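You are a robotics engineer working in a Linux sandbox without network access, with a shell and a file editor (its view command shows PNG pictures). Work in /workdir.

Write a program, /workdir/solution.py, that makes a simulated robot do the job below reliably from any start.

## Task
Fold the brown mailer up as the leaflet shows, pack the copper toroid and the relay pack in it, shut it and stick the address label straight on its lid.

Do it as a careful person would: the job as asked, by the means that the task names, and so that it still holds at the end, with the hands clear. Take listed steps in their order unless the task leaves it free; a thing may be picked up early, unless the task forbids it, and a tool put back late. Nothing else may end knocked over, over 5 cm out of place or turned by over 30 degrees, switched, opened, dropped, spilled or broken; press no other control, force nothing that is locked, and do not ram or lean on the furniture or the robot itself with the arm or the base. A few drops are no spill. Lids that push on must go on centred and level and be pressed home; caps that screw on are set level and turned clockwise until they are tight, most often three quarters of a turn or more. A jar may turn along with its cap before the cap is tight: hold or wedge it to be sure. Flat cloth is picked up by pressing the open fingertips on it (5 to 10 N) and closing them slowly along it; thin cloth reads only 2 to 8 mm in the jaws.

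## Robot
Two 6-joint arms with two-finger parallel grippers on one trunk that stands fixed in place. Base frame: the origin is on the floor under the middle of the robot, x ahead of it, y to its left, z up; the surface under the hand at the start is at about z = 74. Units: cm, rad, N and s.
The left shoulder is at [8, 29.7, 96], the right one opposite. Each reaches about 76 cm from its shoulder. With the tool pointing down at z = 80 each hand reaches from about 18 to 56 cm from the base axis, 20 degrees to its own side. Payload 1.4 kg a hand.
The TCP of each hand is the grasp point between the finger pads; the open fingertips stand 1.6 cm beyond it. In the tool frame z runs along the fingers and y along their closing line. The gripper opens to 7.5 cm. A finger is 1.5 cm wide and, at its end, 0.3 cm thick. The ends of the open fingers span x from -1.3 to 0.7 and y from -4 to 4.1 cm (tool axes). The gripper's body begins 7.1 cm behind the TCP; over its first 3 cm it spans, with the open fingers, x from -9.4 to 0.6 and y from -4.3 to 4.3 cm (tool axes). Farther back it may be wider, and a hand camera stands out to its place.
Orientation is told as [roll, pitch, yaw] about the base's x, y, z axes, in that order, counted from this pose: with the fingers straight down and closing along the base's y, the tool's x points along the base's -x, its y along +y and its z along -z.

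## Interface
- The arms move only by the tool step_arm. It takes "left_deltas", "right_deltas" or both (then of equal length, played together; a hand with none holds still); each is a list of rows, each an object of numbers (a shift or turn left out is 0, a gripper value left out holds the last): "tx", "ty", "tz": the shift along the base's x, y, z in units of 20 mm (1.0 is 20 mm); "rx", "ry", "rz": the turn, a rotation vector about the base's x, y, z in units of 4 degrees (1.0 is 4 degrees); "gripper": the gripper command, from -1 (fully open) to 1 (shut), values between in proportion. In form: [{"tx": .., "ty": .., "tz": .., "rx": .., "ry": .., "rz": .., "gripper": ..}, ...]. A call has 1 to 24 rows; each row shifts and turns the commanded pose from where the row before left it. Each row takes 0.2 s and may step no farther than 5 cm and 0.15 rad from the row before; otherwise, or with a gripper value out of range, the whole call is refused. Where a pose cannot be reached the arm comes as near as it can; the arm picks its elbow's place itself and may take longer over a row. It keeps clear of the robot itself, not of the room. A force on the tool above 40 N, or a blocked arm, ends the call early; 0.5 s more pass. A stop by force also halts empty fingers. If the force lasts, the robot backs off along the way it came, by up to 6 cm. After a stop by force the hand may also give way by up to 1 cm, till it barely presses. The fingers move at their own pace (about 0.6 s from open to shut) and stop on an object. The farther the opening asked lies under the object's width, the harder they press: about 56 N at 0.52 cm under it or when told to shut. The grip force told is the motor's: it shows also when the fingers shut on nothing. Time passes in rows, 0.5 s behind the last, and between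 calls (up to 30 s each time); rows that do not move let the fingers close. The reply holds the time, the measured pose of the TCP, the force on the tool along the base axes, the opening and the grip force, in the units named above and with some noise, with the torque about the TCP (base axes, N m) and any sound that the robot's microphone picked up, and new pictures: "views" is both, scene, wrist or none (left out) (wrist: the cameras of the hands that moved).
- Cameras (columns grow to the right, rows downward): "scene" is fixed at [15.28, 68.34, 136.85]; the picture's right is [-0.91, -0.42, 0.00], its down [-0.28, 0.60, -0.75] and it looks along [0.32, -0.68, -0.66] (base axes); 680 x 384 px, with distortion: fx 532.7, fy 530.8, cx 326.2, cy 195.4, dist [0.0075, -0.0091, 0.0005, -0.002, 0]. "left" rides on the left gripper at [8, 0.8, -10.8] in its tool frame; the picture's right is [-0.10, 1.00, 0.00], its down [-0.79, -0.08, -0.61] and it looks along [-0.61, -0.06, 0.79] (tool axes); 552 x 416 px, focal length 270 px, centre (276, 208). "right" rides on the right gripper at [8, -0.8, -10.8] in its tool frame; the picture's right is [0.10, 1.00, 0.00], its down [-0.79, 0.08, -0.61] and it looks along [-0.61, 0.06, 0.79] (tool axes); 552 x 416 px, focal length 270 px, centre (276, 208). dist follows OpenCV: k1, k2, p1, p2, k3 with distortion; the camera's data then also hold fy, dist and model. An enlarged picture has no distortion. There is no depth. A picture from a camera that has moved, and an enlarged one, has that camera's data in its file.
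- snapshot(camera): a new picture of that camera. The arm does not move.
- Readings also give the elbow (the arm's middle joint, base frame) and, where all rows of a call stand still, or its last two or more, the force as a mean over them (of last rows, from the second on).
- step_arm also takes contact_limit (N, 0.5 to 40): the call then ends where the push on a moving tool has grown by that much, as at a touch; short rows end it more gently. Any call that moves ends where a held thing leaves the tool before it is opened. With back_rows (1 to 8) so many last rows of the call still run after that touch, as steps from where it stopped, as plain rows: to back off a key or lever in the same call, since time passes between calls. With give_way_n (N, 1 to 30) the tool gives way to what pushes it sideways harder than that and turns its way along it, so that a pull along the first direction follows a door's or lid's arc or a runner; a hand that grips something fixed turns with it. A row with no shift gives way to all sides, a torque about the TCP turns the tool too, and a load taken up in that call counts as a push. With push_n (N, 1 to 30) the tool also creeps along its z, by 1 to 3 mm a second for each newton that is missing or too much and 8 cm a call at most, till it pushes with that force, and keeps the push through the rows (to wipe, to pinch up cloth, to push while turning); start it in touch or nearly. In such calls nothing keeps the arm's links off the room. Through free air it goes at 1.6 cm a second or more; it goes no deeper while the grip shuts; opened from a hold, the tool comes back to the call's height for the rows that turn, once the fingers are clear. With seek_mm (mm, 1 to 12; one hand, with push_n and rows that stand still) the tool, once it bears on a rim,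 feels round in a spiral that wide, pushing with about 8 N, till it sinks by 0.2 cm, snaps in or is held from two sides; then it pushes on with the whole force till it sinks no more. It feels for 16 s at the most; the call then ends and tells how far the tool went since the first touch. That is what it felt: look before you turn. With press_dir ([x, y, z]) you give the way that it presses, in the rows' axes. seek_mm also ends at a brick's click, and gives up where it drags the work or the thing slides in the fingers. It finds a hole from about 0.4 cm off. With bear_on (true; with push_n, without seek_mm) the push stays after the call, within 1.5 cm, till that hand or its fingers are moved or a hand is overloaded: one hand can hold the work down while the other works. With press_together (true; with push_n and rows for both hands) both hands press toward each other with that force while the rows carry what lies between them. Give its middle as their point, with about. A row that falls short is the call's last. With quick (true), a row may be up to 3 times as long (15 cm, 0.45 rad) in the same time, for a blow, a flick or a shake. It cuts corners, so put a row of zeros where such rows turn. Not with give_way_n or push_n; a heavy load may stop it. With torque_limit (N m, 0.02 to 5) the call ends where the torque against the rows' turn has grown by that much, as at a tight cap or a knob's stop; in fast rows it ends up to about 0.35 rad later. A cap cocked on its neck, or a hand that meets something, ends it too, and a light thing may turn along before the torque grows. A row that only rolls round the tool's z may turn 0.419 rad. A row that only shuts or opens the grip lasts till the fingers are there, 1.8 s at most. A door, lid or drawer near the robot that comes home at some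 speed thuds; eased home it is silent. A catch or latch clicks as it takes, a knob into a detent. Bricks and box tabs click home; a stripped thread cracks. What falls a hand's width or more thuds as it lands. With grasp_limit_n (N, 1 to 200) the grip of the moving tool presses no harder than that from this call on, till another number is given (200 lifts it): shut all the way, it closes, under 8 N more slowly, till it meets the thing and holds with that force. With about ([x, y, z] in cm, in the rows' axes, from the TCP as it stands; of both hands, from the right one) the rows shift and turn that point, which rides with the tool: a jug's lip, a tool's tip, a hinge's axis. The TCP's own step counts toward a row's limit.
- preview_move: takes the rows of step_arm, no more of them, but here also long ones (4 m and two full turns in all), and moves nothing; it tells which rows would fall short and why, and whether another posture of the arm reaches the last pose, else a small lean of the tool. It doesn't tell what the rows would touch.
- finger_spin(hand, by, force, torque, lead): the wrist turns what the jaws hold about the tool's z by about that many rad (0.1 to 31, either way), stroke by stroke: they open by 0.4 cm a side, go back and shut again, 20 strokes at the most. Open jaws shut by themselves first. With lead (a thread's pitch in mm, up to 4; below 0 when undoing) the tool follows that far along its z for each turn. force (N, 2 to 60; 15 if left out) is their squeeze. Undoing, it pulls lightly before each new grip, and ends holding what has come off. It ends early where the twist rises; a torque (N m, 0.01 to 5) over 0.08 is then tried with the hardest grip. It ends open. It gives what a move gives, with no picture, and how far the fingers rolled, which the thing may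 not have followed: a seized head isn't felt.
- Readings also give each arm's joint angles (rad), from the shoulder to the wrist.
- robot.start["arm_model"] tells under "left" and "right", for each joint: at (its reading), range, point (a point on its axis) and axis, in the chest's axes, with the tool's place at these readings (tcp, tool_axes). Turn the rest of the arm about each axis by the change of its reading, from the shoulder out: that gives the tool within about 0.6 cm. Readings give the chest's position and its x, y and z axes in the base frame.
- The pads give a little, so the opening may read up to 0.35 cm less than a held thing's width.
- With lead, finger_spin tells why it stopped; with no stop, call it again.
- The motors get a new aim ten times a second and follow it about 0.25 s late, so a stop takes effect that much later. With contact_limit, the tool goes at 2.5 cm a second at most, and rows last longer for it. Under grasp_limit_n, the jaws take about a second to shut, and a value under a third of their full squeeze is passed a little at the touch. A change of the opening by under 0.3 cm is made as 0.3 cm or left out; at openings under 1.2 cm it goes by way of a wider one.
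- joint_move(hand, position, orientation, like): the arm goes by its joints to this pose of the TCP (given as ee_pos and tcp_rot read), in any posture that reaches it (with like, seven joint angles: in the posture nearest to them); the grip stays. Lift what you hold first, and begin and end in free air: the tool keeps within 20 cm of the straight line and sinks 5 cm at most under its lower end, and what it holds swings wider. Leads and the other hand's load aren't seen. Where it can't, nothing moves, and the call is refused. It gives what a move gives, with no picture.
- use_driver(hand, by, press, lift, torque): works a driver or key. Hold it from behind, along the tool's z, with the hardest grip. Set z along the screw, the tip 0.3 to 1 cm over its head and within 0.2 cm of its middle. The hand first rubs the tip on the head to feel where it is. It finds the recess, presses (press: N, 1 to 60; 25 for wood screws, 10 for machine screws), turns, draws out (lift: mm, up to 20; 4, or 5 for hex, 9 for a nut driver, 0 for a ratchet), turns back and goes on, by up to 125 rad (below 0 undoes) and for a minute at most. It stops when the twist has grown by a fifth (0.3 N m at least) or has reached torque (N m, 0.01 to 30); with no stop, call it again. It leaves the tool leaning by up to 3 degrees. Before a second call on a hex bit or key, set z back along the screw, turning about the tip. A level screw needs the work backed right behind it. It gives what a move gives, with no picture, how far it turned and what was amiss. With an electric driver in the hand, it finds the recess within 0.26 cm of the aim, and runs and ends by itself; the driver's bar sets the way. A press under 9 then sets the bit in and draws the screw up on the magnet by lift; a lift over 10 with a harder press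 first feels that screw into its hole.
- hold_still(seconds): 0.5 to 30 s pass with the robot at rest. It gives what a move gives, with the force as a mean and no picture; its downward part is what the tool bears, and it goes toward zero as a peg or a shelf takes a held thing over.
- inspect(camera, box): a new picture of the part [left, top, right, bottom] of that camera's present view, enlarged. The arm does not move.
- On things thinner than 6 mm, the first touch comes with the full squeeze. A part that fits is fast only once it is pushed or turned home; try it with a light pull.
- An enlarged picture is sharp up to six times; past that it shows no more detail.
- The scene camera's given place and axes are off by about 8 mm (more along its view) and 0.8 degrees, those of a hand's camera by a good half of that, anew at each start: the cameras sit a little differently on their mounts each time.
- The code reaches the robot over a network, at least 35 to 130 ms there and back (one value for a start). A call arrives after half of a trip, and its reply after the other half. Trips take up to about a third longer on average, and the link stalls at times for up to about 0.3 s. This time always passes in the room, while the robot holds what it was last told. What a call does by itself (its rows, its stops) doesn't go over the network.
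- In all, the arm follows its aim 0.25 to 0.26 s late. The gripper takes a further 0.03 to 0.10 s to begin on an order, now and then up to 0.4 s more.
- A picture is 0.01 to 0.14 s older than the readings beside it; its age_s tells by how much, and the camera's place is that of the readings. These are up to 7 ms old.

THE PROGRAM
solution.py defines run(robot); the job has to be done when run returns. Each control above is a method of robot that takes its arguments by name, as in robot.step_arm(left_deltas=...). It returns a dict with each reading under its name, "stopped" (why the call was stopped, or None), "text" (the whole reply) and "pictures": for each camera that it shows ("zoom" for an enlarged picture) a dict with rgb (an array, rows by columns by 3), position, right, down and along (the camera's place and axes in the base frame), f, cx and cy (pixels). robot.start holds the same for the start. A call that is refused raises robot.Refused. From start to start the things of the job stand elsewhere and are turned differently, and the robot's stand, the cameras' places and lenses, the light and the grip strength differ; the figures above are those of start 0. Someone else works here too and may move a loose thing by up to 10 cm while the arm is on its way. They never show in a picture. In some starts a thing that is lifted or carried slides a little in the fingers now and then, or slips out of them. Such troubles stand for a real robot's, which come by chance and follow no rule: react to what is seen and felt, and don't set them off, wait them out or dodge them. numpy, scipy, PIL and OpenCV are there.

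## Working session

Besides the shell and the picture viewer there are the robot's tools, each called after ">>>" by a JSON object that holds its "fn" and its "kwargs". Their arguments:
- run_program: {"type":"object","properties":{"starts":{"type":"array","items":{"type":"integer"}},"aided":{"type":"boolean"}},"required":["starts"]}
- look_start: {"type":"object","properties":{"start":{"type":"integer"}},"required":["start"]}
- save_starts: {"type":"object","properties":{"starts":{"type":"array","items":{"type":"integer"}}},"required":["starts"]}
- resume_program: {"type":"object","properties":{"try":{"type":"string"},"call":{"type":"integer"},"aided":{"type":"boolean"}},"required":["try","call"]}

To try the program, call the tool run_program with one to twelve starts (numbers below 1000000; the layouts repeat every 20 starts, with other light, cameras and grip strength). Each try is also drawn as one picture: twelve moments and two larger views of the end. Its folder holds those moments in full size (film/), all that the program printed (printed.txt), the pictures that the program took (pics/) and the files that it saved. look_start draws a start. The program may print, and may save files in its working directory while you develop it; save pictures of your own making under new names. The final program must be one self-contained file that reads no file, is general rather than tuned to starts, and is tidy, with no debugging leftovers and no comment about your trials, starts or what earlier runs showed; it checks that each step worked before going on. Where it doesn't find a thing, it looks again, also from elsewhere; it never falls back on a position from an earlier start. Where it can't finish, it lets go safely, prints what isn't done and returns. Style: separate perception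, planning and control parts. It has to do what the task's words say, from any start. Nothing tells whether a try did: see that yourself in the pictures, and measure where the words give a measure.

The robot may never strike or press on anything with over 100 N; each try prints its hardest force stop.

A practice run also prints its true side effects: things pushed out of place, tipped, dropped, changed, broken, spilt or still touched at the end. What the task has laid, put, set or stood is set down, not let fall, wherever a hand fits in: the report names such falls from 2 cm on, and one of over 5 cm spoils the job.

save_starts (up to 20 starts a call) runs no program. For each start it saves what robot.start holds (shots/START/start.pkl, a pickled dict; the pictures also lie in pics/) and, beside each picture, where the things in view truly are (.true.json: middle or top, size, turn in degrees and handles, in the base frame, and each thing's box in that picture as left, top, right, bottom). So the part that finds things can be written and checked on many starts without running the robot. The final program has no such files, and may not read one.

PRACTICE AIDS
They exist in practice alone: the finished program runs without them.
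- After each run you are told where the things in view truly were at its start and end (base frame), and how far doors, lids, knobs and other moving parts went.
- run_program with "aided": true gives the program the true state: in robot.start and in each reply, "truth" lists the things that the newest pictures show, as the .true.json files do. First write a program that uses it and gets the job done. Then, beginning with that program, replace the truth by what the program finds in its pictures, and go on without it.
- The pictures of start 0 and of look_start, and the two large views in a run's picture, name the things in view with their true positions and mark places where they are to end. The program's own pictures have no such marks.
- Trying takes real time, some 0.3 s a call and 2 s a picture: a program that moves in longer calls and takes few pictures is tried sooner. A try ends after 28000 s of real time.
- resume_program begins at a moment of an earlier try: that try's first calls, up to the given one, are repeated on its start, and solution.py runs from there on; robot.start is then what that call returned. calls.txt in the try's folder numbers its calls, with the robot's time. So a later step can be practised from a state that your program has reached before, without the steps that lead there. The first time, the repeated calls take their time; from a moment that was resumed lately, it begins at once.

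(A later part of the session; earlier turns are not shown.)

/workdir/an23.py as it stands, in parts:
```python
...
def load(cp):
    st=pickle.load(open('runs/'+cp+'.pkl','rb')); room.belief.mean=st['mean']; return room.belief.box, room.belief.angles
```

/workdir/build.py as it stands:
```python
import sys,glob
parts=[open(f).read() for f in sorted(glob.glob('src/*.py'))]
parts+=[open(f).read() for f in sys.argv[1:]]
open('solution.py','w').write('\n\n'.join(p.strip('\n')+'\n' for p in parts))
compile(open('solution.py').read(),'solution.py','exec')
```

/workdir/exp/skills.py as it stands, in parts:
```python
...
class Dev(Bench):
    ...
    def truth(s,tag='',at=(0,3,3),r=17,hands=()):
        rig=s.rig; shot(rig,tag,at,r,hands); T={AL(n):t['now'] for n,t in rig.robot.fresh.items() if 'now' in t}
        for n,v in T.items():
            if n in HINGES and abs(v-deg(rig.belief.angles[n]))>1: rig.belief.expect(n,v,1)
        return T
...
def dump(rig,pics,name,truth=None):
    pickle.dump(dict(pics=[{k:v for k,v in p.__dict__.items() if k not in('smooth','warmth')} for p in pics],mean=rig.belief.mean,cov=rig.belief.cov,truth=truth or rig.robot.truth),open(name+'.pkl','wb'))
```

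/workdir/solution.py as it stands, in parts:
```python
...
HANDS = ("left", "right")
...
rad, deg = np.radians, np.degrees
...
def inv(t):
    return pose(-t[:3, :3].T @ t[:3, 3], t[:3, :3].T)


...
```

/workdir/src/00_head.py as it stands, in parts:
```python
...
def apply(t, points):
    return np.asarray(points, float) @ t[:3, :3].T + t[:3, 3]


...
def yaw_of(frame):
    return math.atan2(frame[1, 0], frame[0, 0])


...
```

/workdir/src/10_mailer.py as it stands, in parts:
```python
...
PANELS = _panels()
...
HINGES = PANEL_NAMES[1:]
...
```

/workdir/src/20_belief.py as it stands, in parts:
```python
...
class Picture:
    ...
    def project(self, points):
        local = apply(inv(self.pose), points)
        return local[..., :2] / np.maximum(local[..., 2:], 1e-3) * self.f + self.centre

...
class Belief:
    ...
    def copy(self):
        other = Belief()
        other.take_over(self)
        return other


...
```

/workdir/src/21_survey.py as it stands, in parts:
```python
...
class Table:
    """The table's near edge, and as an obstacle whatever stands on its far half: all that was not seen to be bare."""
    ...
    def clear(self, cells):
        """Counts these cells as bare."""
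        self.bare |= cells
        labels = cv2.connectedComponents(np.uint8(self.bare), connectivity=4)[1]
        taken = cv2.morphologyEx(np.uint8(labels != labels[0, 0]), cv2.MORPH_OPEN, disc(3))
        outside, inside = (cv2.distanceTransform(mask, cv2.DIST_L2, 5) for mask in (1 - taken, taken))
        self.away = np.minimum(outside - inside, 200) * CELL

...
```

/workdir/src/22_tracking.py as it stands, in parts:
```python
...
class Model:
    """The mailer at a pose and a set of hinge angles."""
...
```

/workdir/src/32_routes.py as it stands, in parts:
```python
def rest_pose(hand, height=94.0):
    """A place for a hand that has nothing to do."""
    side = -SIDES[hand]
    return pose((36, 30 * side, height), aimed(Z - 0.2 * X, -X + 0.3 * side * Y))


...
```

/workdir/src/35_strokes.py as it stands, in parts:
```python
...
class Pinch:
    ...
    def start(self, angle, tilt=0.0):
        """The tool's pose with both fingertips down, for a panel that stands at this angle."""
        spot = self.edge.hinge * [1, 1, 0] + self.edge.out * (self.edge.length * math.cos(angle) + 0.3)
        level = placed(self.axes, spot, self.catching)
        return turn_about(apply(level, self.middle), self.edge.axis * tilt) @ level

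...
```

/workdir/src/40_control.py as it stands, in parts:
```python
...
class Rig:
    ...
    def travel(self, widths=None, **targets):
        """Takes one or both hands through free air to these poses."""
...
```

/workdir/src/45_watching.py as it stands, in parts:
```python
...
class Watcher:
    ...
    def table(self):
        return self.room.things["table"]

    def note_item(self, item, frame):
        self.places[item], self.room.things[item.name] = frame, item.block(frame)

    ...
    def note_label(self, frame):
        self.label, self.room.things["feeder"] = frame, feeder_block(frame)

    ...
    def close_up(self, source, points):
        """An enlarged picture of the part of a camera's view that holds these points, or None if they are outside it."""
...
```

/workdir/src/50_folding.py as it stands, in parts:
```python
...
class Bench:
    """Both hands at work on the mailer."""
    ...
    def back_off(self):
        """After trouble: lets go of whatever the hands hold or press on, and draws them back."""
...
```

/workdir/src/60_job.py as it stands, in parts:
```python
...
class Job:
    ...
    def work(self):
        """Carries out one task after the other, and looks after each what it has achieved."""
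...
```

```bash
cd /workdir && cat > exp/live.py <<'E'
import pickle,time,os,traceback
np.set_printoptions(precision=2,suppress=True,linewidth=200)
AL=lambda n:n.replace(' wall top',' top').replace(' lid wing',' wing').replace(' wall','').replace(' flap','')
AB=lambda n:''.join(w[0] for w in n.replace('wing','g').split()) if ' ' in n else n
FR=lambda f:None if f is None else np.r_[f[:2,3],deg(yaw_of(f))].round(1)
T0=time.time()
class Spy:
    def __init__(s,robot,n=0): s.r=robot; s.n=n; s.start=robot.start; s.Refused=robot.Refused; s.truth={}; s.fresh={}; s.t=0; s.eat(robot.start)
    def eat(s,r):
        s.fresh.update({t['name'].replace('brown mailer ',''):t for t in (r.get('truth') or [])}); s.truth.update(s.fresh); s.t=r.get('time',s.t)
    def __getattr__(s,name):
        def f(**k):
            s.n+=1; r=getattr(s.r,name)(**k)
            if name not in('snapshot','inspect'): s.fresh={}
            s.eat(r)
            if 'left_ee_pos' in r and name!='snapshot':
                open('log.txt','a').write('%d %.1f %s '%(s.n,r['time'],''.join(h[0]+str(len(k[h+'_deltas'])) for h in HANDS if h+'_deltas' in k) or name)+' | '.join('%s w%.2f f%s'%(r[h+'_ee_pos'],r[h+'_grip_width'],r[h+'_wrist_force']) for h in HANDS)+'\n')
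            for l in r['text'].split('\n'):
                if name not in('inspect','snapshot') and l.strip() and not l.startswith(('time','left_','right_','chest','truth','picture','stops so far','left joints','right joints')): print('   [%d] %s'%(s.n,l[:110]))
            return r
        return f
def overlay(belief,p,name,polys=()):
    im=cv2.cvtColor(p.rgb,cv2.COLOR_RGB2BGR).copy(); poses=Model(belief.box,belief.angles).poses
    for c in [apply(t,c[3]) for t,c in zip(poses,PANELS.values())]+list(polys):
        cv2.polylines(im,[np.clip(p.project(c)*16,-1e5,1e5).astype('i4')],True,(0,255,0),1,cv2.LINE_AA,4)
    cv2.imwrite(name+'.jpg',im)
def compare(w,tag):
    fr=w.rig.robot.fresh; T={AL(n):t['now'] for n,t in fr.items() if 'now' in t}; m=fr.get('brown mailer'); A=w.belief.angles; b=FR(w.belief.box)
    s='  %s[%d] box %s'%(tag,w.rig.robot.n,b)
    if m: s+=' err %s%s'%(np.r_[b[:2]-m['centre'][:2],(b[2]-m['yaw']+180)%360-180].round(1),' TILT %s'%m['tilt'] if m['tilt'] else '')
    if T: s+=' '+' '.join('%s=%d/%d%s'%(AB(n),T[n],deg(A[n]),'!!'*int(abs(T[n]-deg(A[n]))>5)) for n in HINGES if n in T and (abs(T[n]-deg(A[n]))>2.5 or (tag=='obs' and abs(T[n])>3 and n not in w.locked)))
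    else: s+=' '+' '.join('%s=%d'%(AB(n),deg(A[n])) for n in HINGES if tag=='obs' and abs(A[n])>.05 and n not in w.locked)
    print(s,flush=True)
def keep(w,pics,before,tag,**more):
    n=w.rig.robot.n
    pickle.dump(dict(pics=[{k:v for k,v in p.__dict__.items() if k not in('smooth','warmth','colours')} for p in pics],mean=before.mean,cov=before.cov,truth=dict(w.rig.robot.fresh),**more),open('k%03d_%s.pkl'%(n,tag),'wb'))
    for p in pics: overlay(w.belief,p,'s%03d_%s_%s'%(n,tag,p.source))
def hook(cls,name):
    def deco(f):
        old=getattr(cls,name); setattr(cls,name,lambda s,*a,**k:f(old,s,*a,**k))
    return deco
PICS=[]; PEEK=set()
@hook(Rig,'picture')
def _(old,s,*a):
    p=old(s,*a); PICS.append(p); return p
@hook(Watcher,'look')
def _(old,s,*hands):
    PICS.clear(); b=s.belief.copy()
    try: old(s,*hands)
    finally: compare(s,'look'); keep(s,PICS,b,'look')
@hook(Watcher,'observe')
def _(old,s,hinges=()):
    PICS.clear(); b=s.belief.copy(); old(s,hinges); compare(s,'obs'); keep(s,PICS,b,'obs',hinges=hinges,locked=set(s.locked))
@hook(Watcher,'survey')
def _(old,s):
    PICS.clear()
    try: old(s)
    finally: keep(s,PICS,s.belief,'survey')
    compare(s,'survey'); print('   edge',s.table.edge,'label',FR(s.label),[(i.name,FR(f)) for i,f in s.places.items()])
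@hook(Watcher,'sight_item')
def _(old,s,item,hand):
    PICS.clear(); r=old(s,item,hand); t=s.rig.robot.fresh.get(item.name,{}); print('  item',item.name,r,FR(s.places[item]),t.get('centre'),t.get('yaw')); keep(s,PICS,s.belief,'item'); return r
@hook(Watcher,'contents')
def _(old,s):
    PICS.clear(); r=old(s); fr=s.rig.robot.fresh; print('  contents',[i.name for i in r],[(apply(inv(s.belief.box),fr[i.name]['centre']),fr[i.name]['tilt']) for i in ITEMS if i.name in fr]); keep(s,PICS,s.belief,'contents'); return r
@hook(Watcher,'sight_label')
def _(old,s,hand,frame,ranging=False):
    PICS.clear(); r=old(s,hand,frame,ranging); t=s.rig.robot.fresh.get('address label',{})
    print('  label',hand,None if r is None else np.r_[r[:3,3],deg(yaw_of(r))],t.get('centre'),t.get('yaw'),t.get('tilt')); keep(s,PICS,s.belief,'label',frame=frame)
    for p in PICS: overlay(s.belief,p,'s%03d_label_%s'%(s.rig.robot.n,p.source),[apply(frame if r is None else r,LABEL_HALF*np.array([[1,1,0],[1,-1,0],[-1,-1,0],[-1,1,0]]))])
    return r
def snap(w,tag):
    p=w.close_up('scene',apply(w.belief.box,np.array([(u,v,z) for u in(-16,16) for v in(-9,12) for z in(0,12)])))
    if p is not None: cv2.imwrite('s%03d_%s.jpg'%(w.rig.robot.n,tag.replace(' ','_')),p.rgb[...,::-1])
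    return ' '.join('%s=%d'%(AB(AL(n)),t['now']) for n,t in w.rig.robot.fresh.items() if 'now' in t and abs(t['now'])>3 and AL(n) not in w.locked)
def note(s,tag,hand,**v):
    a=s.arms[hand]; B=inv(s.belief.box); r=s.rig.reply
    print('     %s[%d] %s tip %s w %.2f f %s'%(tag,s.rig.robot.n,hand[0],apply(B@a.tool,FINGERTIP).round(1),a.opening,r[hand+'_wrist_force']),' '.join('%s %s'%(k,np.round(x,1)) for k,x in v.items()),snap(s.watcher,tag) if tag in PEEK else '',flush=True)
Bench.note=note
@hook(Bench,'back_off')
def _(old,s):
    print('     trouble:',snap(s.watcher,'trouble'),[l.name for l in traceback.extract_tb(__import__('sys').exc_info()[2])][1:]); old(s)
@hook(Job,'move')
def _(old,s,goal):
    print('  move',FR(s.belief.box),'->',FR(goal)); old(s,goal)
def save(job,name):
    rig,w=job.rig,job.watcher
    pickle.dump(dict(n=rig.robot.n,start={k:v for k,v in rig.robot.start.items()},mean=job.belief.mean,cov=job.belief.cov,reply={k:v for k,v in rig.reply.items() if k!='pictures'},
      arms={h:{k:v for k,v in a.__dict__.items() if k not in('belief','kinematics')} for h,a in rig.arms.items()},table=w.table.__dict__,places={i.name:f for i,f in w.places.items()},label=w.label,locked=w.locked,
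      job={k:v for k,v in job.__dict__.items() if k not in('rig','belief','room','watcher','bench','handling')}),open(name,'wb'))
def restore(robot,path):
    st=pickle.load(open(path,'rb')); spy=Spy(robot,st['n']); spy.start=st['start']; job=Job(spy); w=job.watcher
    job.belief.mean,job.belief.cov=st['mean'],st['cov']; job.rig.reply=st['reply']; job.__dict__.update(st['job'])
    for h,a in job.rig.arms.items(): a.__dict__.update(st['arms'][h])
    tb=Table.__new__(Table); tb.__dict__.update(st['table']); job.room.things['table']=tb; w.note_label(st['label']); w.locked=st['locked']
    for i in ITEMS:
        if i.name in st['places']: w.note_item(i,st['places'][i.name])
    return job
STOP=[]
@hook(Job,'next_task')
def _(old,s):
    t=old(s); save(s,'cp%03d.pkl'%s.rig.robot.n); print('TASK',t and t[0],'call',s.rig.robot.n,'t %.0f'%s.rig.robot.t,'real %.0f cpu %.0f'%(time.time()-T0,time.process_time()),flush=True)
    return None if t and t[0] in STOP else t
real_run=run
def run(robot): real_run(Spy(robot))
def resume(robot,tr,n,retry=True):
    job=restore(robot,'/workdir/runs/%s/cp%03d.pkl'%(tr,n))
    try: job.work(); print('DONE')
    except Trouble as t: print('Not done:',t); job.bench.back_off()
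    job.rig.travel(**{h:rest_pose(h) for h in HANDS})
E
cat > exp/p1.py <<'E'
PEEK|={'curled','pushed','pressed','led'}
E
python3 build.py exp/live.py exp/p1.py
```

```text
(no output)
```

>>> {"fn": "run_program", "kwargs": {"starts": [34,37,25], "aided": true}}

```text
start 34: the program ran to its end; ended at 949 s after 546 calls; force stops 0; side effects: none; picture: runs/119_start34/film.png
truly, at the start (base frame, cm): brown mailer middle [38.2, 2.4, 74.1], turned -85.0 degrees; copper toroid middle [48.5, 26.3, 74.8], turned 20.0 degrees; brown mailer inside top [38.6, 2.4, 74.3], turned -85.0 degrees; relay pack middle [32.5, 27.2, 74.8], turned -124.0 degrees; address label middle [57.9, -29.0, 81.6], turned -109.0 degrees; brown mailer left inner wall middle [36.7, 20.2, 74.1], turned to -0.0 degrees (shut 90.0, open 0.0); brown mailer left wall top middle [36.9, 17.1, 74.1], turned to -0.0 degrees (shut 90.0, open 0.0); brown mailer left outer wall middle [37.2, 14.0, 74.1], turned to -0.0 degrees (shut 90.0, open 0.0); brown mailer left front ear middle [30.2, 12.2, 74.1], turned to -0.0 degrees (shut 90.0, open 0.0); brown mailer left back ear middle [44.5, 13.4, 74.1], turned to 0.0 degrees (shut 90.0, open 0.0); brown mailer right front ear middle [32.0, -8.6, 74.1], turned to -0.0 degrees (shut 90.0, open 0.0); brown mailer right wall top middle [39.6, -12.3, 74.1], turned to -0.0 degrees (shut 90.0, open 0.0); brown mailer right outer wall middle [39.3, -9.2, 74.1], turned to -0.0 degrees (shut 90.0, open 0.0); brown mailer right inner wall middle [39.8, -15.4, 74.1], turned to -0.0 degrees (shut 90.0, open 0.0); brown mailer front wall middle [31.0, 1.7, 74.1], turned to 0.0 degrees (shut 90.0, open 0.0); brown mailer left lid wing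 middle [51.8, 13.3, 74.1], turned to 0.0 degrees (shut 90.0, open 0.0)
truly, at the end (base frame, cm): brown mailer middle [39.3, -0.6, 74.1], turned -94.0 degrees; copper toroid middle [48.5, 26.3, 74.8], turned 20.0 degrees; brown mailer inside top [39.7, -0.6, 74.3], turned -94.0 degrees; relay pack middle [37.0, 34.7, 74.8], turned -179.0 degrees; address label middle [57.9, -29.0, 81.6], turned -109.0 degrees; brown mailer right lid wing middle [43.1, -10.6, 84.1], turned to 1.0 degrees (shut 90.0, open 0.0); brown mailer right wall top middle [38.6, -9.1, 79.8], turned to 78.9 degrees (shut 90.0, open 0.0); brown mailer left lid wing middle [44.7, 8.7, 84.1], turned to 0.1 degrees (shut 90.0, open 0.0); brown mailer right outer wall middle [38.6, -9.4, 77.0], turned to 89.6 degrees (shut 90.0, open 0.0); brown mailer left wall top middle [40.0, 7.9, 79.8], turned to 81.4 degrees (shut 90.0, open 0.0); brown mailer right inner wall middle [38.7, -8.7, 77.2], turned to 100.3 degrees (shut 90.0, open 0.0); brown mailer right back ear middle [41.3, -9.3, 76.8], turned to 89.4 degrees (shut 90.0, open 0.0); brown mailer left outer wall middle [40.0, 8.2, 77.0], turned to 89.5 degrees (shut 90.0, open 0.0); brown mailer left front ear middle [37.3, 8.1, 76.8], turned to 89.4 degrees (shut 90.0, open 0.0); brown mailer left inner wall middle [39.9, 7.5, 77.1], turned to 97.8 degrees (shut 90.0, open 0.0); brown mailer left back ear middle [42.6, 7.7, 76.8], turned to 89.4 degrees (shut 90.0, open 0.0)
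truly, parts that move: brown mailer left inner wall turns from 90 (shut) to 0 (open) degrees: -0 at the start, -0 to 110.2 on the way, 97.8 at the end; brown mailer left wall top turns from 90 (shut) to 0 (open) degrees: -0 at the start, -0 to 98.3 on the way, 81.4 at the end; brown mailer left outer wall turns from 90 (shut) to 0 (open) degrees: -0 at the start, -0.1 to 90.4 on the way, 89.5 at the end; brown mailer left front ear turns from 90 (shut) to 0 (open) degrees: -0 at the start, -5.2 to 152.6 on the way, 89.4 at the end; brown mailer left back ear turns from 90 (shut) to 0 (open) degrees: 0 at the start, -16.2 to 162.9 on the way, 89.4 at the end; brown mailer right front ear turns from 90 (shut) to 0 (open) degrees: -0 at the start, -5.2 to 144.9 on the way, 89.4 at the end; brown mailer right wall top turns from 90 (shut) to 0 (open) degrees: -0 at the start, -0.1 to 87.5 on the way, 78.9 at the end; brown mailer right outer wall turns from 90 (shut) to 0 (open) degrees: -0 at the start, -0.1 to 90.5 on the way, 89.6 at the end
0] lag [-0.1 -0.4 -0.3] more [0. 0. 0.] 
     at[498] l tip [-6.7  0.4  8.4] w 2.96 f [-4.7, 6.6, 1.3] angles [92 48 12] lag [ 0.  -0.4 -0.2] more [0. 0. 0.] 
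     at[499] l tip [-6.9  0.4  6.6] w 5.83 f [0.0, -1.2, 4.5] angles [91 76 12] lag [-0.3 -0.4 -0.3] more [0. 0. 0.] 
     at[500] l tip [-7.3  0.5  4.2] w 5.09 f [-1.9, -0.1, 5.1] angles [90 96 20] lag [ 0.3 -0.5 -0. ] more [0. 0. 0.] 
     at[501] l tip [-7.4  0.8  2.9] w 3.82 f [0.5, -1.7, 5.2] angles [90 96 48] lag [ 0.1 -0.8 -0.5] more [0. 0. 0.] 
     at[502] l tip [-7.4  0.8  2.4] w 2.38 f [-0.9, -3.1, 5.4] angles [90 90 70] lag [-0.4 -0.8 -0.6] more [0. 0. 0.] 
     curled[502] l tip [-7.4  0.8  2.4] w 2.38 f [-0.9, -3.1, 5.4]  li=61 lo=88 lfe=89 lt=98 lbe=89 front=87
     light[505] l tip [-7.9  0.8  2.5] w 0.91 f [-0.4, -1.9, -5.1]  
   [506] heard: click
     stroked[506] l tip [-7.9  0.7  1.3] w 0.97 f [-1.3, -1.8, 13.0]  
  obs[514] box [ 38.7  -0.6 -94.5] err [-0.6  0.  -0.5] lt=81/89!! li=97/89!! rt=78/89!! ri=100/89!!
TASK relay pack call 514 t 876 real 927 cpu 123
relay pack: there is no room for the hands
     trouble:  ['pack', 'prepare']
  obs[519] box [ 38.7  -0.6 -94.4] err [-0.6  0.  -0.4] lt=81/89!! li=97/90!! rt=78/88!! ri=100/89!!
TASK relay pack call 519 t 885 real 941 cpu 130
relay pack: there is no room for the hands
     trouble:  ['pack', 'prepare']
  obs[524] box [ 38.7  -0.6 -94.5] err [-0.6  0.  -0.5] lt=81/89!! li=97/90!! rt=78/88!! ri=100/89!!
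TASK relay pack call 524 t 897 real 960 cpu 141
relay pack: there is no room for the hands
     trouble:  ['pack', 'prepare']
  obs[529] box [ 38.7  -0.6 -94.4] err [-0.6  0.  -0.4] lt=81/89!! li=97/90!! rt=78/88!! ri=100/89!!
TASK relay pack call 529 t 906 real 974 cpu 149
relay pack: there is no room for the hands
     trouble:  ['pack', 'prepare']
  obs[534] box [ 38.7  -0.6 -94.5] err [-0.6  0.  -0.5] lt=81/89!! li=97/90!! rt=78/88!! ri=100/89!!
TASK relay pack call 534 t 919 real 993 cpu 160
relay pack: there is no room for the hands
     trouble:  ['pack', 'prepare']
  obs[539] box [ 38.7  -0.6 -94.5] err [-0.6  0.  -0.5] lt=81/89!! li=97/90!! rt=78/88!! ri=100/89!!
TASK relay pack call 539 t 931 real 1012 cpu 171
relay pack: there is no room for the hands
     trouble:  ['pack', 'prepare']
  obs[544] box [ 38.7  -0.6 -94.5] err [-0.6  0.  -0.5] lt=81/89!! li=97/90!! rt=78/88!! ri=100/89!!
TASK relay pack call 544 t 945 real 1033 cpu 184
Not done: relay pack: it did not work out in several tries
     trouble:  ['work']

start 37: the program ran to its end; ended at 593 s after 385 calls; force stops 1, the hardest at 40 N; side effects: none; picture: runs/119_start37/film.png
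truly, at the start (base frame, cm): brown mailer middle [32.1, 3.1, 74.1], turned -99.0 degrees; copper toroid middle [60.8, 12.6, 74.8], turned -39.0 degrees; brown mailer inside top [32.5, 3.0, 74.3], turned -99.0 degrees; relay pack middle [38.3, 34.7, 74.8], turned -48.0 degrees; address label middle [38.1, -37.2, 81.6], turned -107.0 degrees; brown mailer right wall top middle [29.9, -11.6, 74.1], turned to -0.0 degrees (shut 90.0, open 0.0); brown mailer left wall top middle [34.3, 17.7, 74.1], turned to -0.0 degrees (shut 90.0, open 0.0); brown mailer right outer wall middle [30.3, -8.5, 74.1], turned to -0.0 degrees (shut 90.0, open 0.0); brown mailer right inner wall middle [29.4, -14.6, 74.1], turned to -0.0 degrees (shut 90.0, open 0.0); brown mailer left inner wall middle [34.8, 20.7, 74.1], turned to -0.0 degrees (shut 90.0, open 0.0); brown mailer left outer wall middle [33.8, 14.6, 74.1], turned to -0.0 degrees (shut 90.0, open 0.0); brown mailer right back ear middle [37.6, -8.4, 74.1], turned to 0.0 degrees (shut 90.0, open 0.0); brown mailer left back ear middle [40.8, 12.3, 74.1], turned to 0.0 degrees (shut 90.0, open 0.0); brown mailer right front ear middle [23.4, -6.2, 74.1], turned to -0.0 degrees (shut 90.0, open 0.0); brown mailer left front ear middle [26.6, 14.5, 74.1], turned to -0.0 degrees (shut 90.0, open 0.0); brown mailer right lid wing middle [45.0, -8.7, 74.1], turned to 0.0 degrees (shut 90.0, open 0.0)
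truly, at the end (base frame, cm): brown mailer middle [38.6, 6.0, 74.1], turned -96.0 degrees; copper toroid middle [47.3, 37.7, 74.8], turned -11.0 degrees; brown mailer inside top [39.0, 6.0, 74.3], turned -96.0 degrees; relay pack middle [34.4, 44.9, 74.8], turned -3.0 degrees; address label middle [38.1, -37.2, 81.6], turned -107.0 degrees; label feeder middle [43.5, -38.9, 77.7], turned -107.0 degrees; brown mailer left inner wall middle [40.5, 23.7, 74.2], turned to -0.0 degrees (shut 90.0, open 0.0); brown mailer left front ear middle [34.3, 17.0, 76.6], turned to 0.3 degrees (shut 90.0, open 0.0); brown mailer left wall top middle [40.2, 20.7, 74.2], turned to 0.1 degrees (shut 90.0, open 0.0); brown mailer left lid wing middle [48.9, 14.7, 82.9], turned to 0.5 degrees (shut 90.0, open 0.0); brown mailer left outer wall middle [39.8, 17.6, 74.2], turned to 0.1 degrees (shut 90.0, open 0.0); brown mailer left back ear middle [45.5, 15.8, 76.5], turned to 0.1 degrees (shut 90.0, open 0.0); brown mailer right inner wall middle [36.7, -11.7, 74.2], turned to -0.0 degrees (shut 90.0, open 0.0); brown mailer front wall middle [33.2, 6.6, 76.8], turned to 70.8 degrees (shut 90.0, open 0.0); brown mailer right wall top middle [37.0, -8.7, 74.2], turned to 0.6 degrees (shut 90.0, open 0.0); brown mailer lid middle [47.9, 5.0, 82.9], turned to 0.6 degrees (shut 90.0, open 0.0)
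truly, parts that move: brown mailer right wall top turns from 90 (shut) to 0 (open) degrees: -0 at the start, -0.2 to 0.6 on the way, 0.6 at the end; brown mailer left wall top turns from 90 (shut) to 0 (open) degrees: -0 at the start, -0.1 to 0.1 on the way, 0.1 at the end; brown mailer right outer wall turns from 90 (shut) to 0 (open) degrees: -0 at the start, -0.1 to 2.4 on the way, 0.2 at the end; brown mailer right inner wall turns from 90 (shut) to 0 (open) degrees: -0 at the start, -0.1 to -0 on the way, -0 at the end; brown mailer left inner wall turns from 90 (shut) to 0 (open) degrees: -0 at the start, -0 to -0 on the way, -0 at the end; brown mailer left outer wall turns from 90 (shut) to 0 (open) degrees: -0 at the start, -0 to 0.9 on the way, 0.1 at the end; brown mailer right back ear turns from 90 (shut) to 0 (open) degrees: 0 at the start, 0 to 1.6 on the way, 0.2 at the end; brown mailer left back ear turns from 90 (shut) to 0 (open) degrees: 0 at the start, 0 to 0.6 on the way, 0.1 at the end
5 -91.8] err [-0.5  0.1  0.2] front=70/85!! lfe=0/3 ro=0/3
  look[323] box [ 38.1   6.5 -91.9] err [-0.5  0.1  0.1] front=70/85!! ro=0/2 ri=0/-5!!
  look[327] box [ 38.    6.4 -92.1] err [-0.6  0.  -0.1] front=70/85!! ro=0/2 ri=0/-5!!
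     at[329] l tip [-5.6 14.3 12.9] w 0.00 f [10.4, 0.7, -1.9] angles [54.1  8.1  1.8] lag [0.  0.4 0.4] more [0.  0.4 0.5] 
     at[330] l tip [-5.7  2.9 16.2] w 0.00 f [9.9, 0.7, -1.0] angles [93.   8.1  1.8] lag [ 0.1 -0.1  0.3] more [0.2 0.3 0.9] 
     at[331] l tip [-5.4 -6.9 11.5] w 0.00 f [6.4, 1.5, -1.6] angles [132.    8.1   1.8] lag [-0.2 -0.3  0.2] more [-0.  -0.   1.1] 
     pushed[331] l tip [-5.4 -6.9 11.5] w 0.00 f [6.4, 1.5, -1.6]  lid=6 front=70
  obs[339] box [ 38.    6.4 -91.6] err [-0.6  0.2  0.4] front=70/77!! lfe=0/4
TASK back call 339 t 531 real 512 cpu 84
  move [ 38.    6.4 -91.6] -> [ 37.5   6.  -96. ]
  look[343] box [ 38.1   6.4 -91.5] err [-0.5  0.2  0.5] front=70/77!! lfe=0/4
  obs[353] box [ 38.    6.1 -96.1] err [-0.6  0.1 -0.1] front=70/83!! lfe=0/3
back: no clear way for the hands
     trouble: front=70 ['fold_back', 'push', 'take_hold', 'travel', 'plan_route']
  obs[358] box [ 38.    6.1 -96.1] err [-0.6  0.1 -0.1] front=70/70 lt=0/-2 lfe=0/2
TASK back call 358 t 560 real 545 cpu 93
back: no clear way for the hands
     trouble: front=70 ['fold_back', 'push', 'take_hold', 'travel', 'plan_route']
  obs[363] box [ 38.    6.1 -96.2] err [-0.6  0.1 -0.2] front=70/70
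TASK back call 363 t 565 real 554 cpu 98
back: no clear way for the hands
     trouble: front=70 ['fold_back', 'push', 'take_hold', 'travel', 'plan_route']
  obs[368] box [ 38.    6.1 -96.2] err [-0.6  0.1 -0.2] front=70/69
TASK back call 368 t 570 real 563 cpu 102
back: no clear way for the hands
     trouble: front=70 ['fold_back', 'push', 'take_hold', 'travel', 'plan_route']
  obs[373] box [ 38.    6.1 -96.1] err [-0.6  0.1 -0.1] front=70/69 lt=0/-3
TASK back call 373 t 576 real 572 cpu 106
back: no clear way for the hands
     trouble: front=70 ['fold_back', 'push', 'take_hold', 'travel', 'plan_route']
  obs[378] box [ 38.    6.1 -96.2] err [-0.6  0.1 -0.2] front=70/70 rt=0/3
TASK back call 378 t 582 real 581 cpu 110
back: no clear way for the hands
     trouble: front=70 ['fold_back', 'push', 'take_hold', 'travel', 'plan_route']
  obs[383] box [ 38.    6.1 -96.2] err [-0.6  0.1 -0.2] front=70/69 lt=0/-3
TASK back call 383 t 587 real 590 cpu 115
Not done: back: it did not work out in several tries
     trouble: front=70 ['work']

start 25: the program ran to its end; ended at 431 s after 282 calls; force stops 4, the hardest at 40 N; side effects: none; picture: runs/119_start25/film.png
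truly, at the start (base frame, cm): brown mailer middle [42.9, 6.6, 74.1], turned -85.0 degrees; copper toroid middle [46.2, 35.8, 74.8], turned 150.0 degrees; brown mailer inside top [43.3, 6.7, 74.3], turned -85.0 degrees; relay pack middle [58.9, 34.9, 74.8], turned 101.0 degrees; address label middle [47.5, -33.1, 81.6], turned -98.0 degrees; brown mailer right front ear middle [36.8, -4.5, 74.1], turned to -0.0 degrees (shut 90.0, open 0.0); brown mailer right wall top middle [44.3, -8.1, 74.1], turned to -0.0 degrees (shut 90.0, open 0.0); brown mailer right inner wall middle [44.6, -11.1, 74.1], turned to -0.0 degrees (shut 90.0, open 0.0); brown mailer right outer wall middle [44.0, -5.0, 74.1], turned to -0.0 degrees (shut 90.0, open 0.0); brown mailer front wall middle [35.6, 5.9, 74.1], turned to 0.0 degrees (shut 90.0, open 0.0); brown mailer left front ear middle [34.8, 16.3, 74.1], turned to -0.0 degrees (shut 90.0, open 0.0); brown mailer left inner wall middle [41.2, 24.4, 74.1], turned to -0.0 degrees (shut 90.0, open 0.0); brown mailer right back ear middle [51.1, -3.1, 74.1], turned to 0.0 degrees (shut 90.0, open 0.0); brown mailer left wall top middle [41.5, 21.4, 74.1], turned to -0.0 degrees (shut 90.0, open 0.0); brown mailer left outer wall middle [41.8, 18.2, 74.1], turned to -0.0 degrees (shut 90.0, open 0.0); brown mailer back wall middle [50.3, 7.3, 74.1], turned to -0.0 degrees (shut 90.0, open 0.0)
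truly, at the end (base frame, cm): brown mailer middle [38.4, 0.5, 74.2], turned -92.0 degrees; copper toroid middle [46.2, 35.8, 74.8], turned 150.0 degrees; brown mailer inside top [38.8, 0.5, 74.3], turned -92.0 degrees; relay pack middle [37.3, 40.6, 74.8], turned 0.0 degrees; address label middle [47.5, -33.1, 81.6], turned -98.0 degrees; brown mailer right inner wall middle [37.8, -17.3, 74.2], turned to -0.1 degrees (shut 90.0, open 0.0); label feeder middle [53.2, -33.9, 77.7], turned -98.0 degrees; brown mailer left inner wall middle [39.0, 18.4, 74.2], turned to -0.1 degrees (shut 90.0, open 0.0); brown mailer right wall top middle [37.9, -14.2, 74.2], turned to -0.1 degrees (shut 90.0, open 0.0); brown mailer left wall top middle [38.9, 15.3, 74.2], turned to -0.0 degrees (shut 90.0, open 0.0); brown mailer right outer wall middle [38.0, -11.1, 74.2], turned to 0.2 degrees (shut 90.0, open 0.0); brown mailer left outer wall middle [38.8, 12.2, 74.2], turned to 0.6 degrees (shut 90.0, open 0.0); brown mailer right front ear middle [30.9, -9.7, 74.5], turned to 0.5 degrees (shut 90.0, open 0.0); brown mailer left front ear middle [31.6, 11.2, 74.5], turned to 0.5 degrees (shut 90.0, open 0.0); brown mailer right back ear middle [45.3, -10.1, 74.2], turned to 0.5 degrees (shut 90.0, open 0.0); brown mailer left back ear middle [46.0, 10.7, 74.2], turned to 0.6 degrees (shut 90.0, open 0.0)
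truly, parts that move: brown mailer right front ear turns from 90 (shut) to 0 (open) degrees: -0 at the start, -0 to 0.5 on the way, 0.5 at the end; brown mailer right wall top turns from 90 (shut) to 0 (open) degrees: -0 at the start, -0.1 to -0 on the way, -0.1 at the end; brown mailer right inner wall turns from 90 (shut) to 0 (open) degrees: -0 at the start, -0.1 to -0 on the way, -0.1 at the end; brown mailer right outer wall turns from 90 (shut) to 0 (open) degrees: -0 at the start, -0 to 0.3 on the way, 0.2 at the end; brown mailer front wall turns from 90 (shut) to 0 (open) degrees: 0 at the start, 0 to 7.7 on the way, 7.7 at the end; brown mailer left front ear turns from 90 (shut) to 0 (open) degrees: -0 at the start, -0 to 0.5 on the way, 0.5 at the end; brown mailer left inner wall turns from 90 (shut) to 0 (open) degrees: -0 at the start, -0.1 to -0 on the way, -0.1 at the end; brown mailer right back ear turns from 90 (shut) to 0 (open) degrees: 0 at the start, 0 to 0.5 on the way, 0.5 at the end
1.1] err [ 0.1 -0.5 -0.1] 
TASK front call 193 t 306 real 294 cpu 75
  look[195] box [ 38.2   0.  -91.1] err [ 0.1 -0.5 -0.1] 
     catch[202] l tip [-3.4 -7.1 -1.3] w 6.50 f [-1.5, 1.7, 22.1] tilt -0.7 drift -0.3 
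   [203] stopped in row 2 (left hand): the force on the tool passed its limit at 40 N (the readings are from after the 
front: a hand was stopped
     trouble:  ['fold_front', 'pinch', 'catch_edge', 'play', 'play', 'send']
  obs[209] box [ 38.2   0.  -91.1] err [ 0.1 -0.5 -0.1] 
TASK front call 209 t 326 real 312 cpu 77
  look[211] box [ 38.2   0.  -91.1] err [ 0.1 -0.5 -0.1] 
     catch[218] l tip [-3.3 -7.  -1.3] w 6.65 f [0.4, 0.1, 23.2] tilt -0.7 drift -0.3 
front: out of the left arm's reach
     trouble:  ['fold_front', 'pinch', 'play', 'play', 'course']
   [220] stopped in row 1 (left hand): the force on the tool passed its limit at 40 N (the readings are from after the 
  obs[225] box [ 39.3  -0.1 -91.6] err [ 0.1 -0.5 -0.6] 
TASK front call 225 t 346 real 330 cpu 79
  look[227] box [ 39.3  -0.1 -91.6] err [ 0.1 -0.5 -0.6] 
     catch[234] r tip [ 3.2 -7.  -0.2] w 7.03 f [2.3, 1.2, 23.8] tilt -0.7 drift 0.1 
     rolled[235] r tip [ 2.7 -4.3  0.1] w 0.27 f [-4.5, -4.6, 18.6]  
  obs[240] box [ 38.5   0.  -92.4] err [ 0.1 -0.5 -0.4] front=7/8
TASK front call 240 t 371 real 352 cpu 82
  look[242] box [ 38.5   0.1 -92.4] err [ 0.1 -0.4 -0.4] 
front: out of the left arm's reach
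     trouble: front=7 ['fold_front', 'pinch', 'play', 'play', 'course']
  obs[250] box [ 38.5   0.1 -92.4] err [ 0.1 -0.4 -0.4] front=7/8
TASK front call 250 t 385 real 366 cpu 84
  look[252] box [ 38.5   0.1 -92.4] err [ 0.1 -0.4 -0.4] 
front: out of the left arm's reach
     trouble: front=7 ['fold_front', 'pinch', 'play', 'play', 'course']
  obs[260] box [ 38.5   0.1 -92.4] err [ 0.1 -0.4 -0.4] front=7/8
TASK front call 260 t 399 real 380 cpu 87
  look[262] box [ 38.5   0.1 -92.4] err [ 0.1 -0.4 -0.4] 
front: out of the left arm's reach
     trouble: front=7 ['fold_front', 'pinch', 'play', 'play', 'course']
  obs[270] box [ 38.5   0.1 -92.4] err [ 0.1 -0.4 -0.4] front=7/9
TASK front call 270 t 413 real 394 cpu 89
  look[272] box [ 38.5   0.1 -92.4] err [ 0.1 -0.4 -0.4] 
front: out of the left arm's reach
     trouble: front=7 ['fold_front', 'pinch', 'play', 'play', 'course']
  obs[280] box [ 38.5   0.1 -92.4] err [ 0.1 -0.4 -0.4] front=7/8
TASK front call 280 t 427 real 407 cpu 91
Not done: front: it did not work out in several tries
     trouble: front=7 ['work']
```

```bash
cd /workdir; grep -v "^     at" runs/119_start34/printed.txt | cut -c1-170 | head -120
```

```text
  survey[20] box [ 38.1   2.3 -84.9] err [-0.1 -0.1  0.1] 
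   edge 25.0 label [  58.  -29. -112.] [('relay pack', array([32.5, 27.1, 56.7])), ('copper toroid', array([48.4, 26. ,  0. ]))]
TASK calibration call 20 t 19 real 24 cpu 7
  look[23] box [ 38.1   2.4 -84.9] err [-0.1  0.   0.1] 
  look[26] box [ 38.    2.4 -84.9] err [-0.2  0.   0.1] 
  look[28] box [ 37.9   2.4 -84.8] err [-0.3  0.   0.2] 
  look[30] box [ 37.9   2.4 -84.8] err [-0.3  0.   0.2] 
  look[32] box [ 37.9   2.4 -84.8] err [-0.3  0.   0.2] 
  look[34] box [ 37.9   2.4 -84.8] err [-0.3  0.   0.2] 
  look[37] box [ 38.    2.4 -84.6] err [-0.2  0.   0.4] 
  look[40] box [ 38.    2.3 -84.6] err [-0.2 -0.1  0.4] 
  look[42] box [ 38.    2.3 -84.7] err [-0.2 -0.1  0.3] 
  look[44] box [ 37.9   2.3 -84.7] err [-0.3 -0.1  0.3] 
  look[46] box [ 37.9   2.3 -84.7] err [-0.3 -0.1  0.3] 
  obs[50] box [ 38.    2.3 -84.8] err [-0.2 -0.1  0.2] 
TASK clearing call 50 t 62 real 59 cpu 12
  item relay pack True [32.2 27.3 56.2] [32.5, 27.2, 74.8] -124.0
     taken[59] l tip [-25.5  -3.5   0.3] w 4.79 f [-0.1, -0.6, 4.8]  
     set down[64] l tip [-32.7   2.    0.4] w 4.16 f [1.0, 0.5, 5.2]  
  obs[69] box [ 38.    2.3 -84.8] err [-0.2 -0.1  0.2] 
TASK clearing call 69 t 93 real 85 cpu 16
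  item relay pack True [37.1 34.9  0.1] [37.3, 34.9, 74.8] 180.0
     taken[78] l tip [-32.8   2.3   0.4] w 4.90 f [-1.6, -0.4, 5.2]  
     set down[82] l tip [-32.5   2.2   0.4] w 4.16 f [-0.8, 1.4, 4.5]  
  obs[87] box [ 38.    2.3 -84.8] err [-0.2 -0.1  0.2] 
TASK clearing call 87 t 119 real 108 cpu 21
  item relay pack True [36.9 34.5  2. ] [37.1, 34.5, 74.8] -179.0
     taken[96] l tip [-32.3   2.1   0.4] w 4.83 f [-0.2, 2.7, 3.9]  
     set down[100] l tip [-33.    2.2   0.4] w 4.16 f [-0.3, -0.1, 5.2]  
  obs[105] box [ 38.    2.3 -84.9] err [-0.2 -0.1  0.1] 
TASK clearing call 105 t 145 real 129 cpu 25
  item relay pack True [36.8 34.9  1.7] [37.0, 34.9, 74.8] -179.0
     taken[113] l tip [-32.8   2.    0.4] w 4.85 f [-1.0, 2.8, 4.9]  
     set down[118] l tip [-32.6   2.2   0.4] w 4.14 f [-2.1, -0.2, 6.3]  
  obs[123] box [ 38.    2.2 -84.9] err [-0.2 -0.2  0.1] 
TASK clearing call 123 t 171 real 151 cpu 29
  obs[127] box [ 38.    2.2 -84.9] err [-0.2 -0.2  0.1] 
TASK front call 127 t 176 real 158 cpu 33
  move [ 38.    2.2 -84.9] -> [ 37.5   0.  -92. ]
  look[129] box [ 38.    2.2 -84.9] err [-0.2 -0.2  0.1] 
  obs[136] box [ 37.7   0.3 -86.5] err [-0.2 -0.2 -0.5] 
  look[138] box [ 37.6   0.4 -86.4] err [-0.3 -0.1 -0.4] 
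     catch[145] l tip [-3.2 -7.1 -0. ] w 6.84 f [-0.5, 1.6, 23.0] tilt -0.7 drift 0.3 
     rolled[146] l tip [-2.9 -5.   0.4] w 1.39 f [3.1, -0.5, 18.5]  
  obs[151] box [ 37.1   0.3 -86.2] err [-0.3 -0.1 -0.2] front=11/11
TASK front call 151 t 215 real 194 cpu 38
  look[153] box [ 37.1   0.3 -86.1] err [-0.3 -0.1 -0.1] 
     rolled[156] l tip [-3.1 -6.2  1.4] w 5.19 f [-1.0, 0.2, 20.9]  
  obs[161] box [ 37.9   0.3 -86.4] err [-0.4 -0.1 -0.4] front=19/18 lfe=0/3
TASK front call 161 t 232 real 211 cpu 40
  obs[174] box [ 38.    0.3 -87. ] err [-0.3 -0.1  0. ] front=80/80 lfe=0/1 rfe=0/2
TASK back call 174 t 263 real 238 cpu 43
  look[177] box [ 38.    0.3 -87. ] err [-0.3 -0.1  0. ] ri=0/-3 rfe=0/2
     catch[184] r tip [ 9.7  6.2 -0.1] w 7.32 f [4.4, 3.2, 23.0] tilt -0.7 drift -0.2 
     pinched[185] r tip [9.7 6.1 0.4] w 7.26 f [1.8, 0.8, 22.4]  
  look[191] box [ 38.1   0.2 -87.8] err [-0.2  0.   0.2] TILT 1 back=2/4 ri=0/-3 rfe=0/2
     pushed[195] l tip [-5.2  5.  17. ] w 0.00 f [10.4, -0.3, 0.0]  front=80 back=86 lid=7
  obs[203] box [ 38.1  -0.  -90.1] err [-0.4 -0.1 -0.1] lfe=0/2 ri=0/-4
TASK back call 203 t 308 real 288 cpu 48
  look[207] box [ 38.2   0.  -89.9] err [-0.3 -0.1  0.1] ri=0/-4
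  look[210] box [ 38.1   0.1 -90.2] err [-0.4  0.  -0.2] ro=0/2 ri=0/-4
     pushed[215] l tip [-5.6 -7.2 11.6] w 0.00 f [7.0, -0.7, -1.7]  lid=6 front=80
  obs[223] box [ 38.1   0.  -89.9] err [-0.3 -0.1  0.1] front=80/81 lid=1/4
TASK back call 223 t 345 real 327 cpu 54
  move [ 38.1   0.  -89.9] -> [ 37.5   0.  -96. ]
  look[227] box [ 38.1   0.  -89.8] err [-0.3 -0.1  0.2] 
  obs[235] box [ 37.5   0.1 -96.2] err [-0.3 -0.1 -0.2] front=81/83 ri=0/-5!!
  look[238] box [ 37.5   0.1 -96.2] err [-0.3 -0.1 -0.2] 
  look[242] box [ 37.5   0.2 -95.8] err [-0.3  0.   0.2] 
     pushed[248] r tip [ 0.  -2.1  5.3] w 0.00 f [3.2, -0.8, 5.8]  lid=9 front=80 lbe=-16 back=143
  obs[256] box [ 37.2   0.1 -96.8] err [-0.4  0.   0.2] front=80/82 ri=0/-4 rbe=-3/-3
TASK right back ear call 256 t 420 real 402 cpu 64
  look[258] box [ 37.2   0.1 -96.8] err [-0.4  0.   0.2] ri=0/-4
  look[261] box [ 37.4  -0.  -97. ] err [-0.4 -0.1  0. ] ri=0/-4
     pushed[271] r tip [5.8 3.6 2.4] w 0.00 f [-2.5, -3.1, 4.9]  rbe=165 front=87 back=65
  obs[280] box [ 37.3   0.  -96.9] err [-0.5 -0.1  0.1] front=81/82 ri=0/-4 rbe=93/93
TASK back call 280 t 460 real 448 cpu 69
  look[284] box [ 37.3   0.  -96.8] err [-0.5 -0.1  0.2] 
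  look[288] box [ 37.3  -0.  -96.6] err [-0.5 -0.1  0.4] 
     pushed[299] r tip [-0.2 -1.4  5.8] w 0.00 f [9.2, -2.9, 8.5]  lid=3 back=93 lbe=-3 front=80 rbe=93
  obs[311] box [  30.4    0.5 -124.1] err [-0.5 -0.1 -0.1] front=80/81 ro=0/2 ri=0/-2 rbe=92/93
TASK left back ear call 311 t 526 real 520 cpu 79
  move [  30.4    0.5 -124.1] -> [ 37.5   0.  -92. ]
  look[315] box [  30.4    0.5 -124.1] err [-0.5 -0.1 -0.1] 
  obs[325] box [ 37.8   0.1 -92.1] err [-0.5 -0.1 -0.1] front=81/82 rbe=92/93
  look[329] box [ 37.8   0.1 -92.1] err [-0.5 -0.1 -0.1] 
  look[333] box [ 38.   -0.  -93.4] err [-0.5 -0.1 -0.4] 
     pushed[340] l tip [-6.   3.6  2.4] w 0.00 f [-5.0, 3.2, 5.6]  lbe=162 front=87 back=66 rbe=92
  obs[349] box [ 37.9   0.1 -92.1] err [-0.5 -0.1 -0.1] front=81/82 lbe=91/93 rbe=92/93
TASK back call 349 t 587 real 587 cpu 86
back: no clear way for the hands
     trouble: rbe=92 lbe=91 front=81 ['fold_back', 'push', 'take_hold', 'travel', 'plan_route']
  obs[354] box [ 37.9   0.  -92. ] err [-0.5 -0.2  0. ] front=81/82 lbe=91/93 rbe=92/92
TASK back call 354 t 592 real 595 cpu 90
  look[357] box [ 37.9   0.  -92. ] err [-0.5 -0.2  0. ] lt=1/-1
  look[361] box [ 37.8  -0.  -91.8] err [-0.6 -0.2  0.2] 
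     pushed[372] r tip [ 0.1 -1.4  5.9] w 0.00 f [9.5, -3.9, 11.7]  lid=7 back=93 lbe=91 rbe=92 front=80
  obs[384] box [  31.6   -0.1 -116.4] err [-0.5 -0.2 -0.4] front=80/80 ri=0/-4 rbe=92/92
TASK left front ear call 384 t 658 real 665 cpu 102
  move [  31.6   -0.1 -116.4] -> [ 37.5   0.  -92. ]
  look[388] box [  31.6   -0.1 -116.4] err [-0.5 -0.2 -0.4] lt=1/-2
  obs[398] box [ 37.6   0.2 -91.9] err [-0.5 -0.1  0.1] front=81/82 lbe=91/94 rbe=92/92
  look[401] box [ 37.6   0.2 -91.9] err [-0.5 -0.1  0.1] lt=1/-2 lbe=91/94
  look[404] box [ 37.6   0.1 -91.7] err [-0.5 -0.2  0.3] lt=1/-2
     gripped[406] l tip [-11.3  -3.6   2.8] w 0.21 f [-3.0, 0.5, 3.8]  
     pushed[409] l tip [-5.7 -3.4  2.9] w 0.21 f [5.8, -5.7, -1.4]  lfe=152 rbe=92 front=80 lbe=91 back=82
  obs[417] box [ 37.7   0.2 -92.5] err [-0.5 -0.1 -0.5] front=81/82 lbe=91/93 lfe=86/87 rbe=92/92
TASK right front ear call 417 t 719 real 729 cpu 109
  look[421] box [ 37.7   0.2 -92.5] err [-0.5 -0.1 -0.5] lt=1/-3 li=0/3
  look[424] box [ 37.8   0.2 -92.5] err [-0.4 -0.1 -0.5] lt=1/-3 li=0/3
     gripped[426] r tip [11.  -4.   2.5] w 0.21 f [0.3, 1.9, 3.3]  
     pushed[429] r tip [ 6.1 -2.7  3. ] w 0.23 f [8.0, 2.5, -0.3]  rfe=144 lfe=86 lbe=91 front=78 rbe=92
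  obs[437] box [ 38.2   0.4 -89.4] err [-0.5 -0.1 -0.4] front=79/80 lt=1/-3 lbe=91/94 lfe=86/87 rbe=92/93 rfe=82/83
TASK right roll call 437 t 758 real 769 cpu 113
  look[441] box [ 38.2   0.4 -89.4] err [-0.5 -0.1 -0.4] lt=1/-3 ri=0/-3
  look[444] box [ 38.2   0.1 -90.1] err [-0.7 -0.4 -0.1] lt=1/-3
     under[448] r tip [19.2 -1.8  1.1] w 0.00 f [5.6, -4.9, -4.4]  
     curled[457] r tip [7.4 0.2 2. ] w 2.39 f [0.0, 3.3, 4.6]  ri=76 rfe=89 ro=88 rt=87 rbe=89 lfe=86 front=86 lbe=91 back=80
     light[460] r tip [7.9 0.2 2.1] w 0.91 f [-2.4, 0.7, -5.3]  
   [461] heard: click
```

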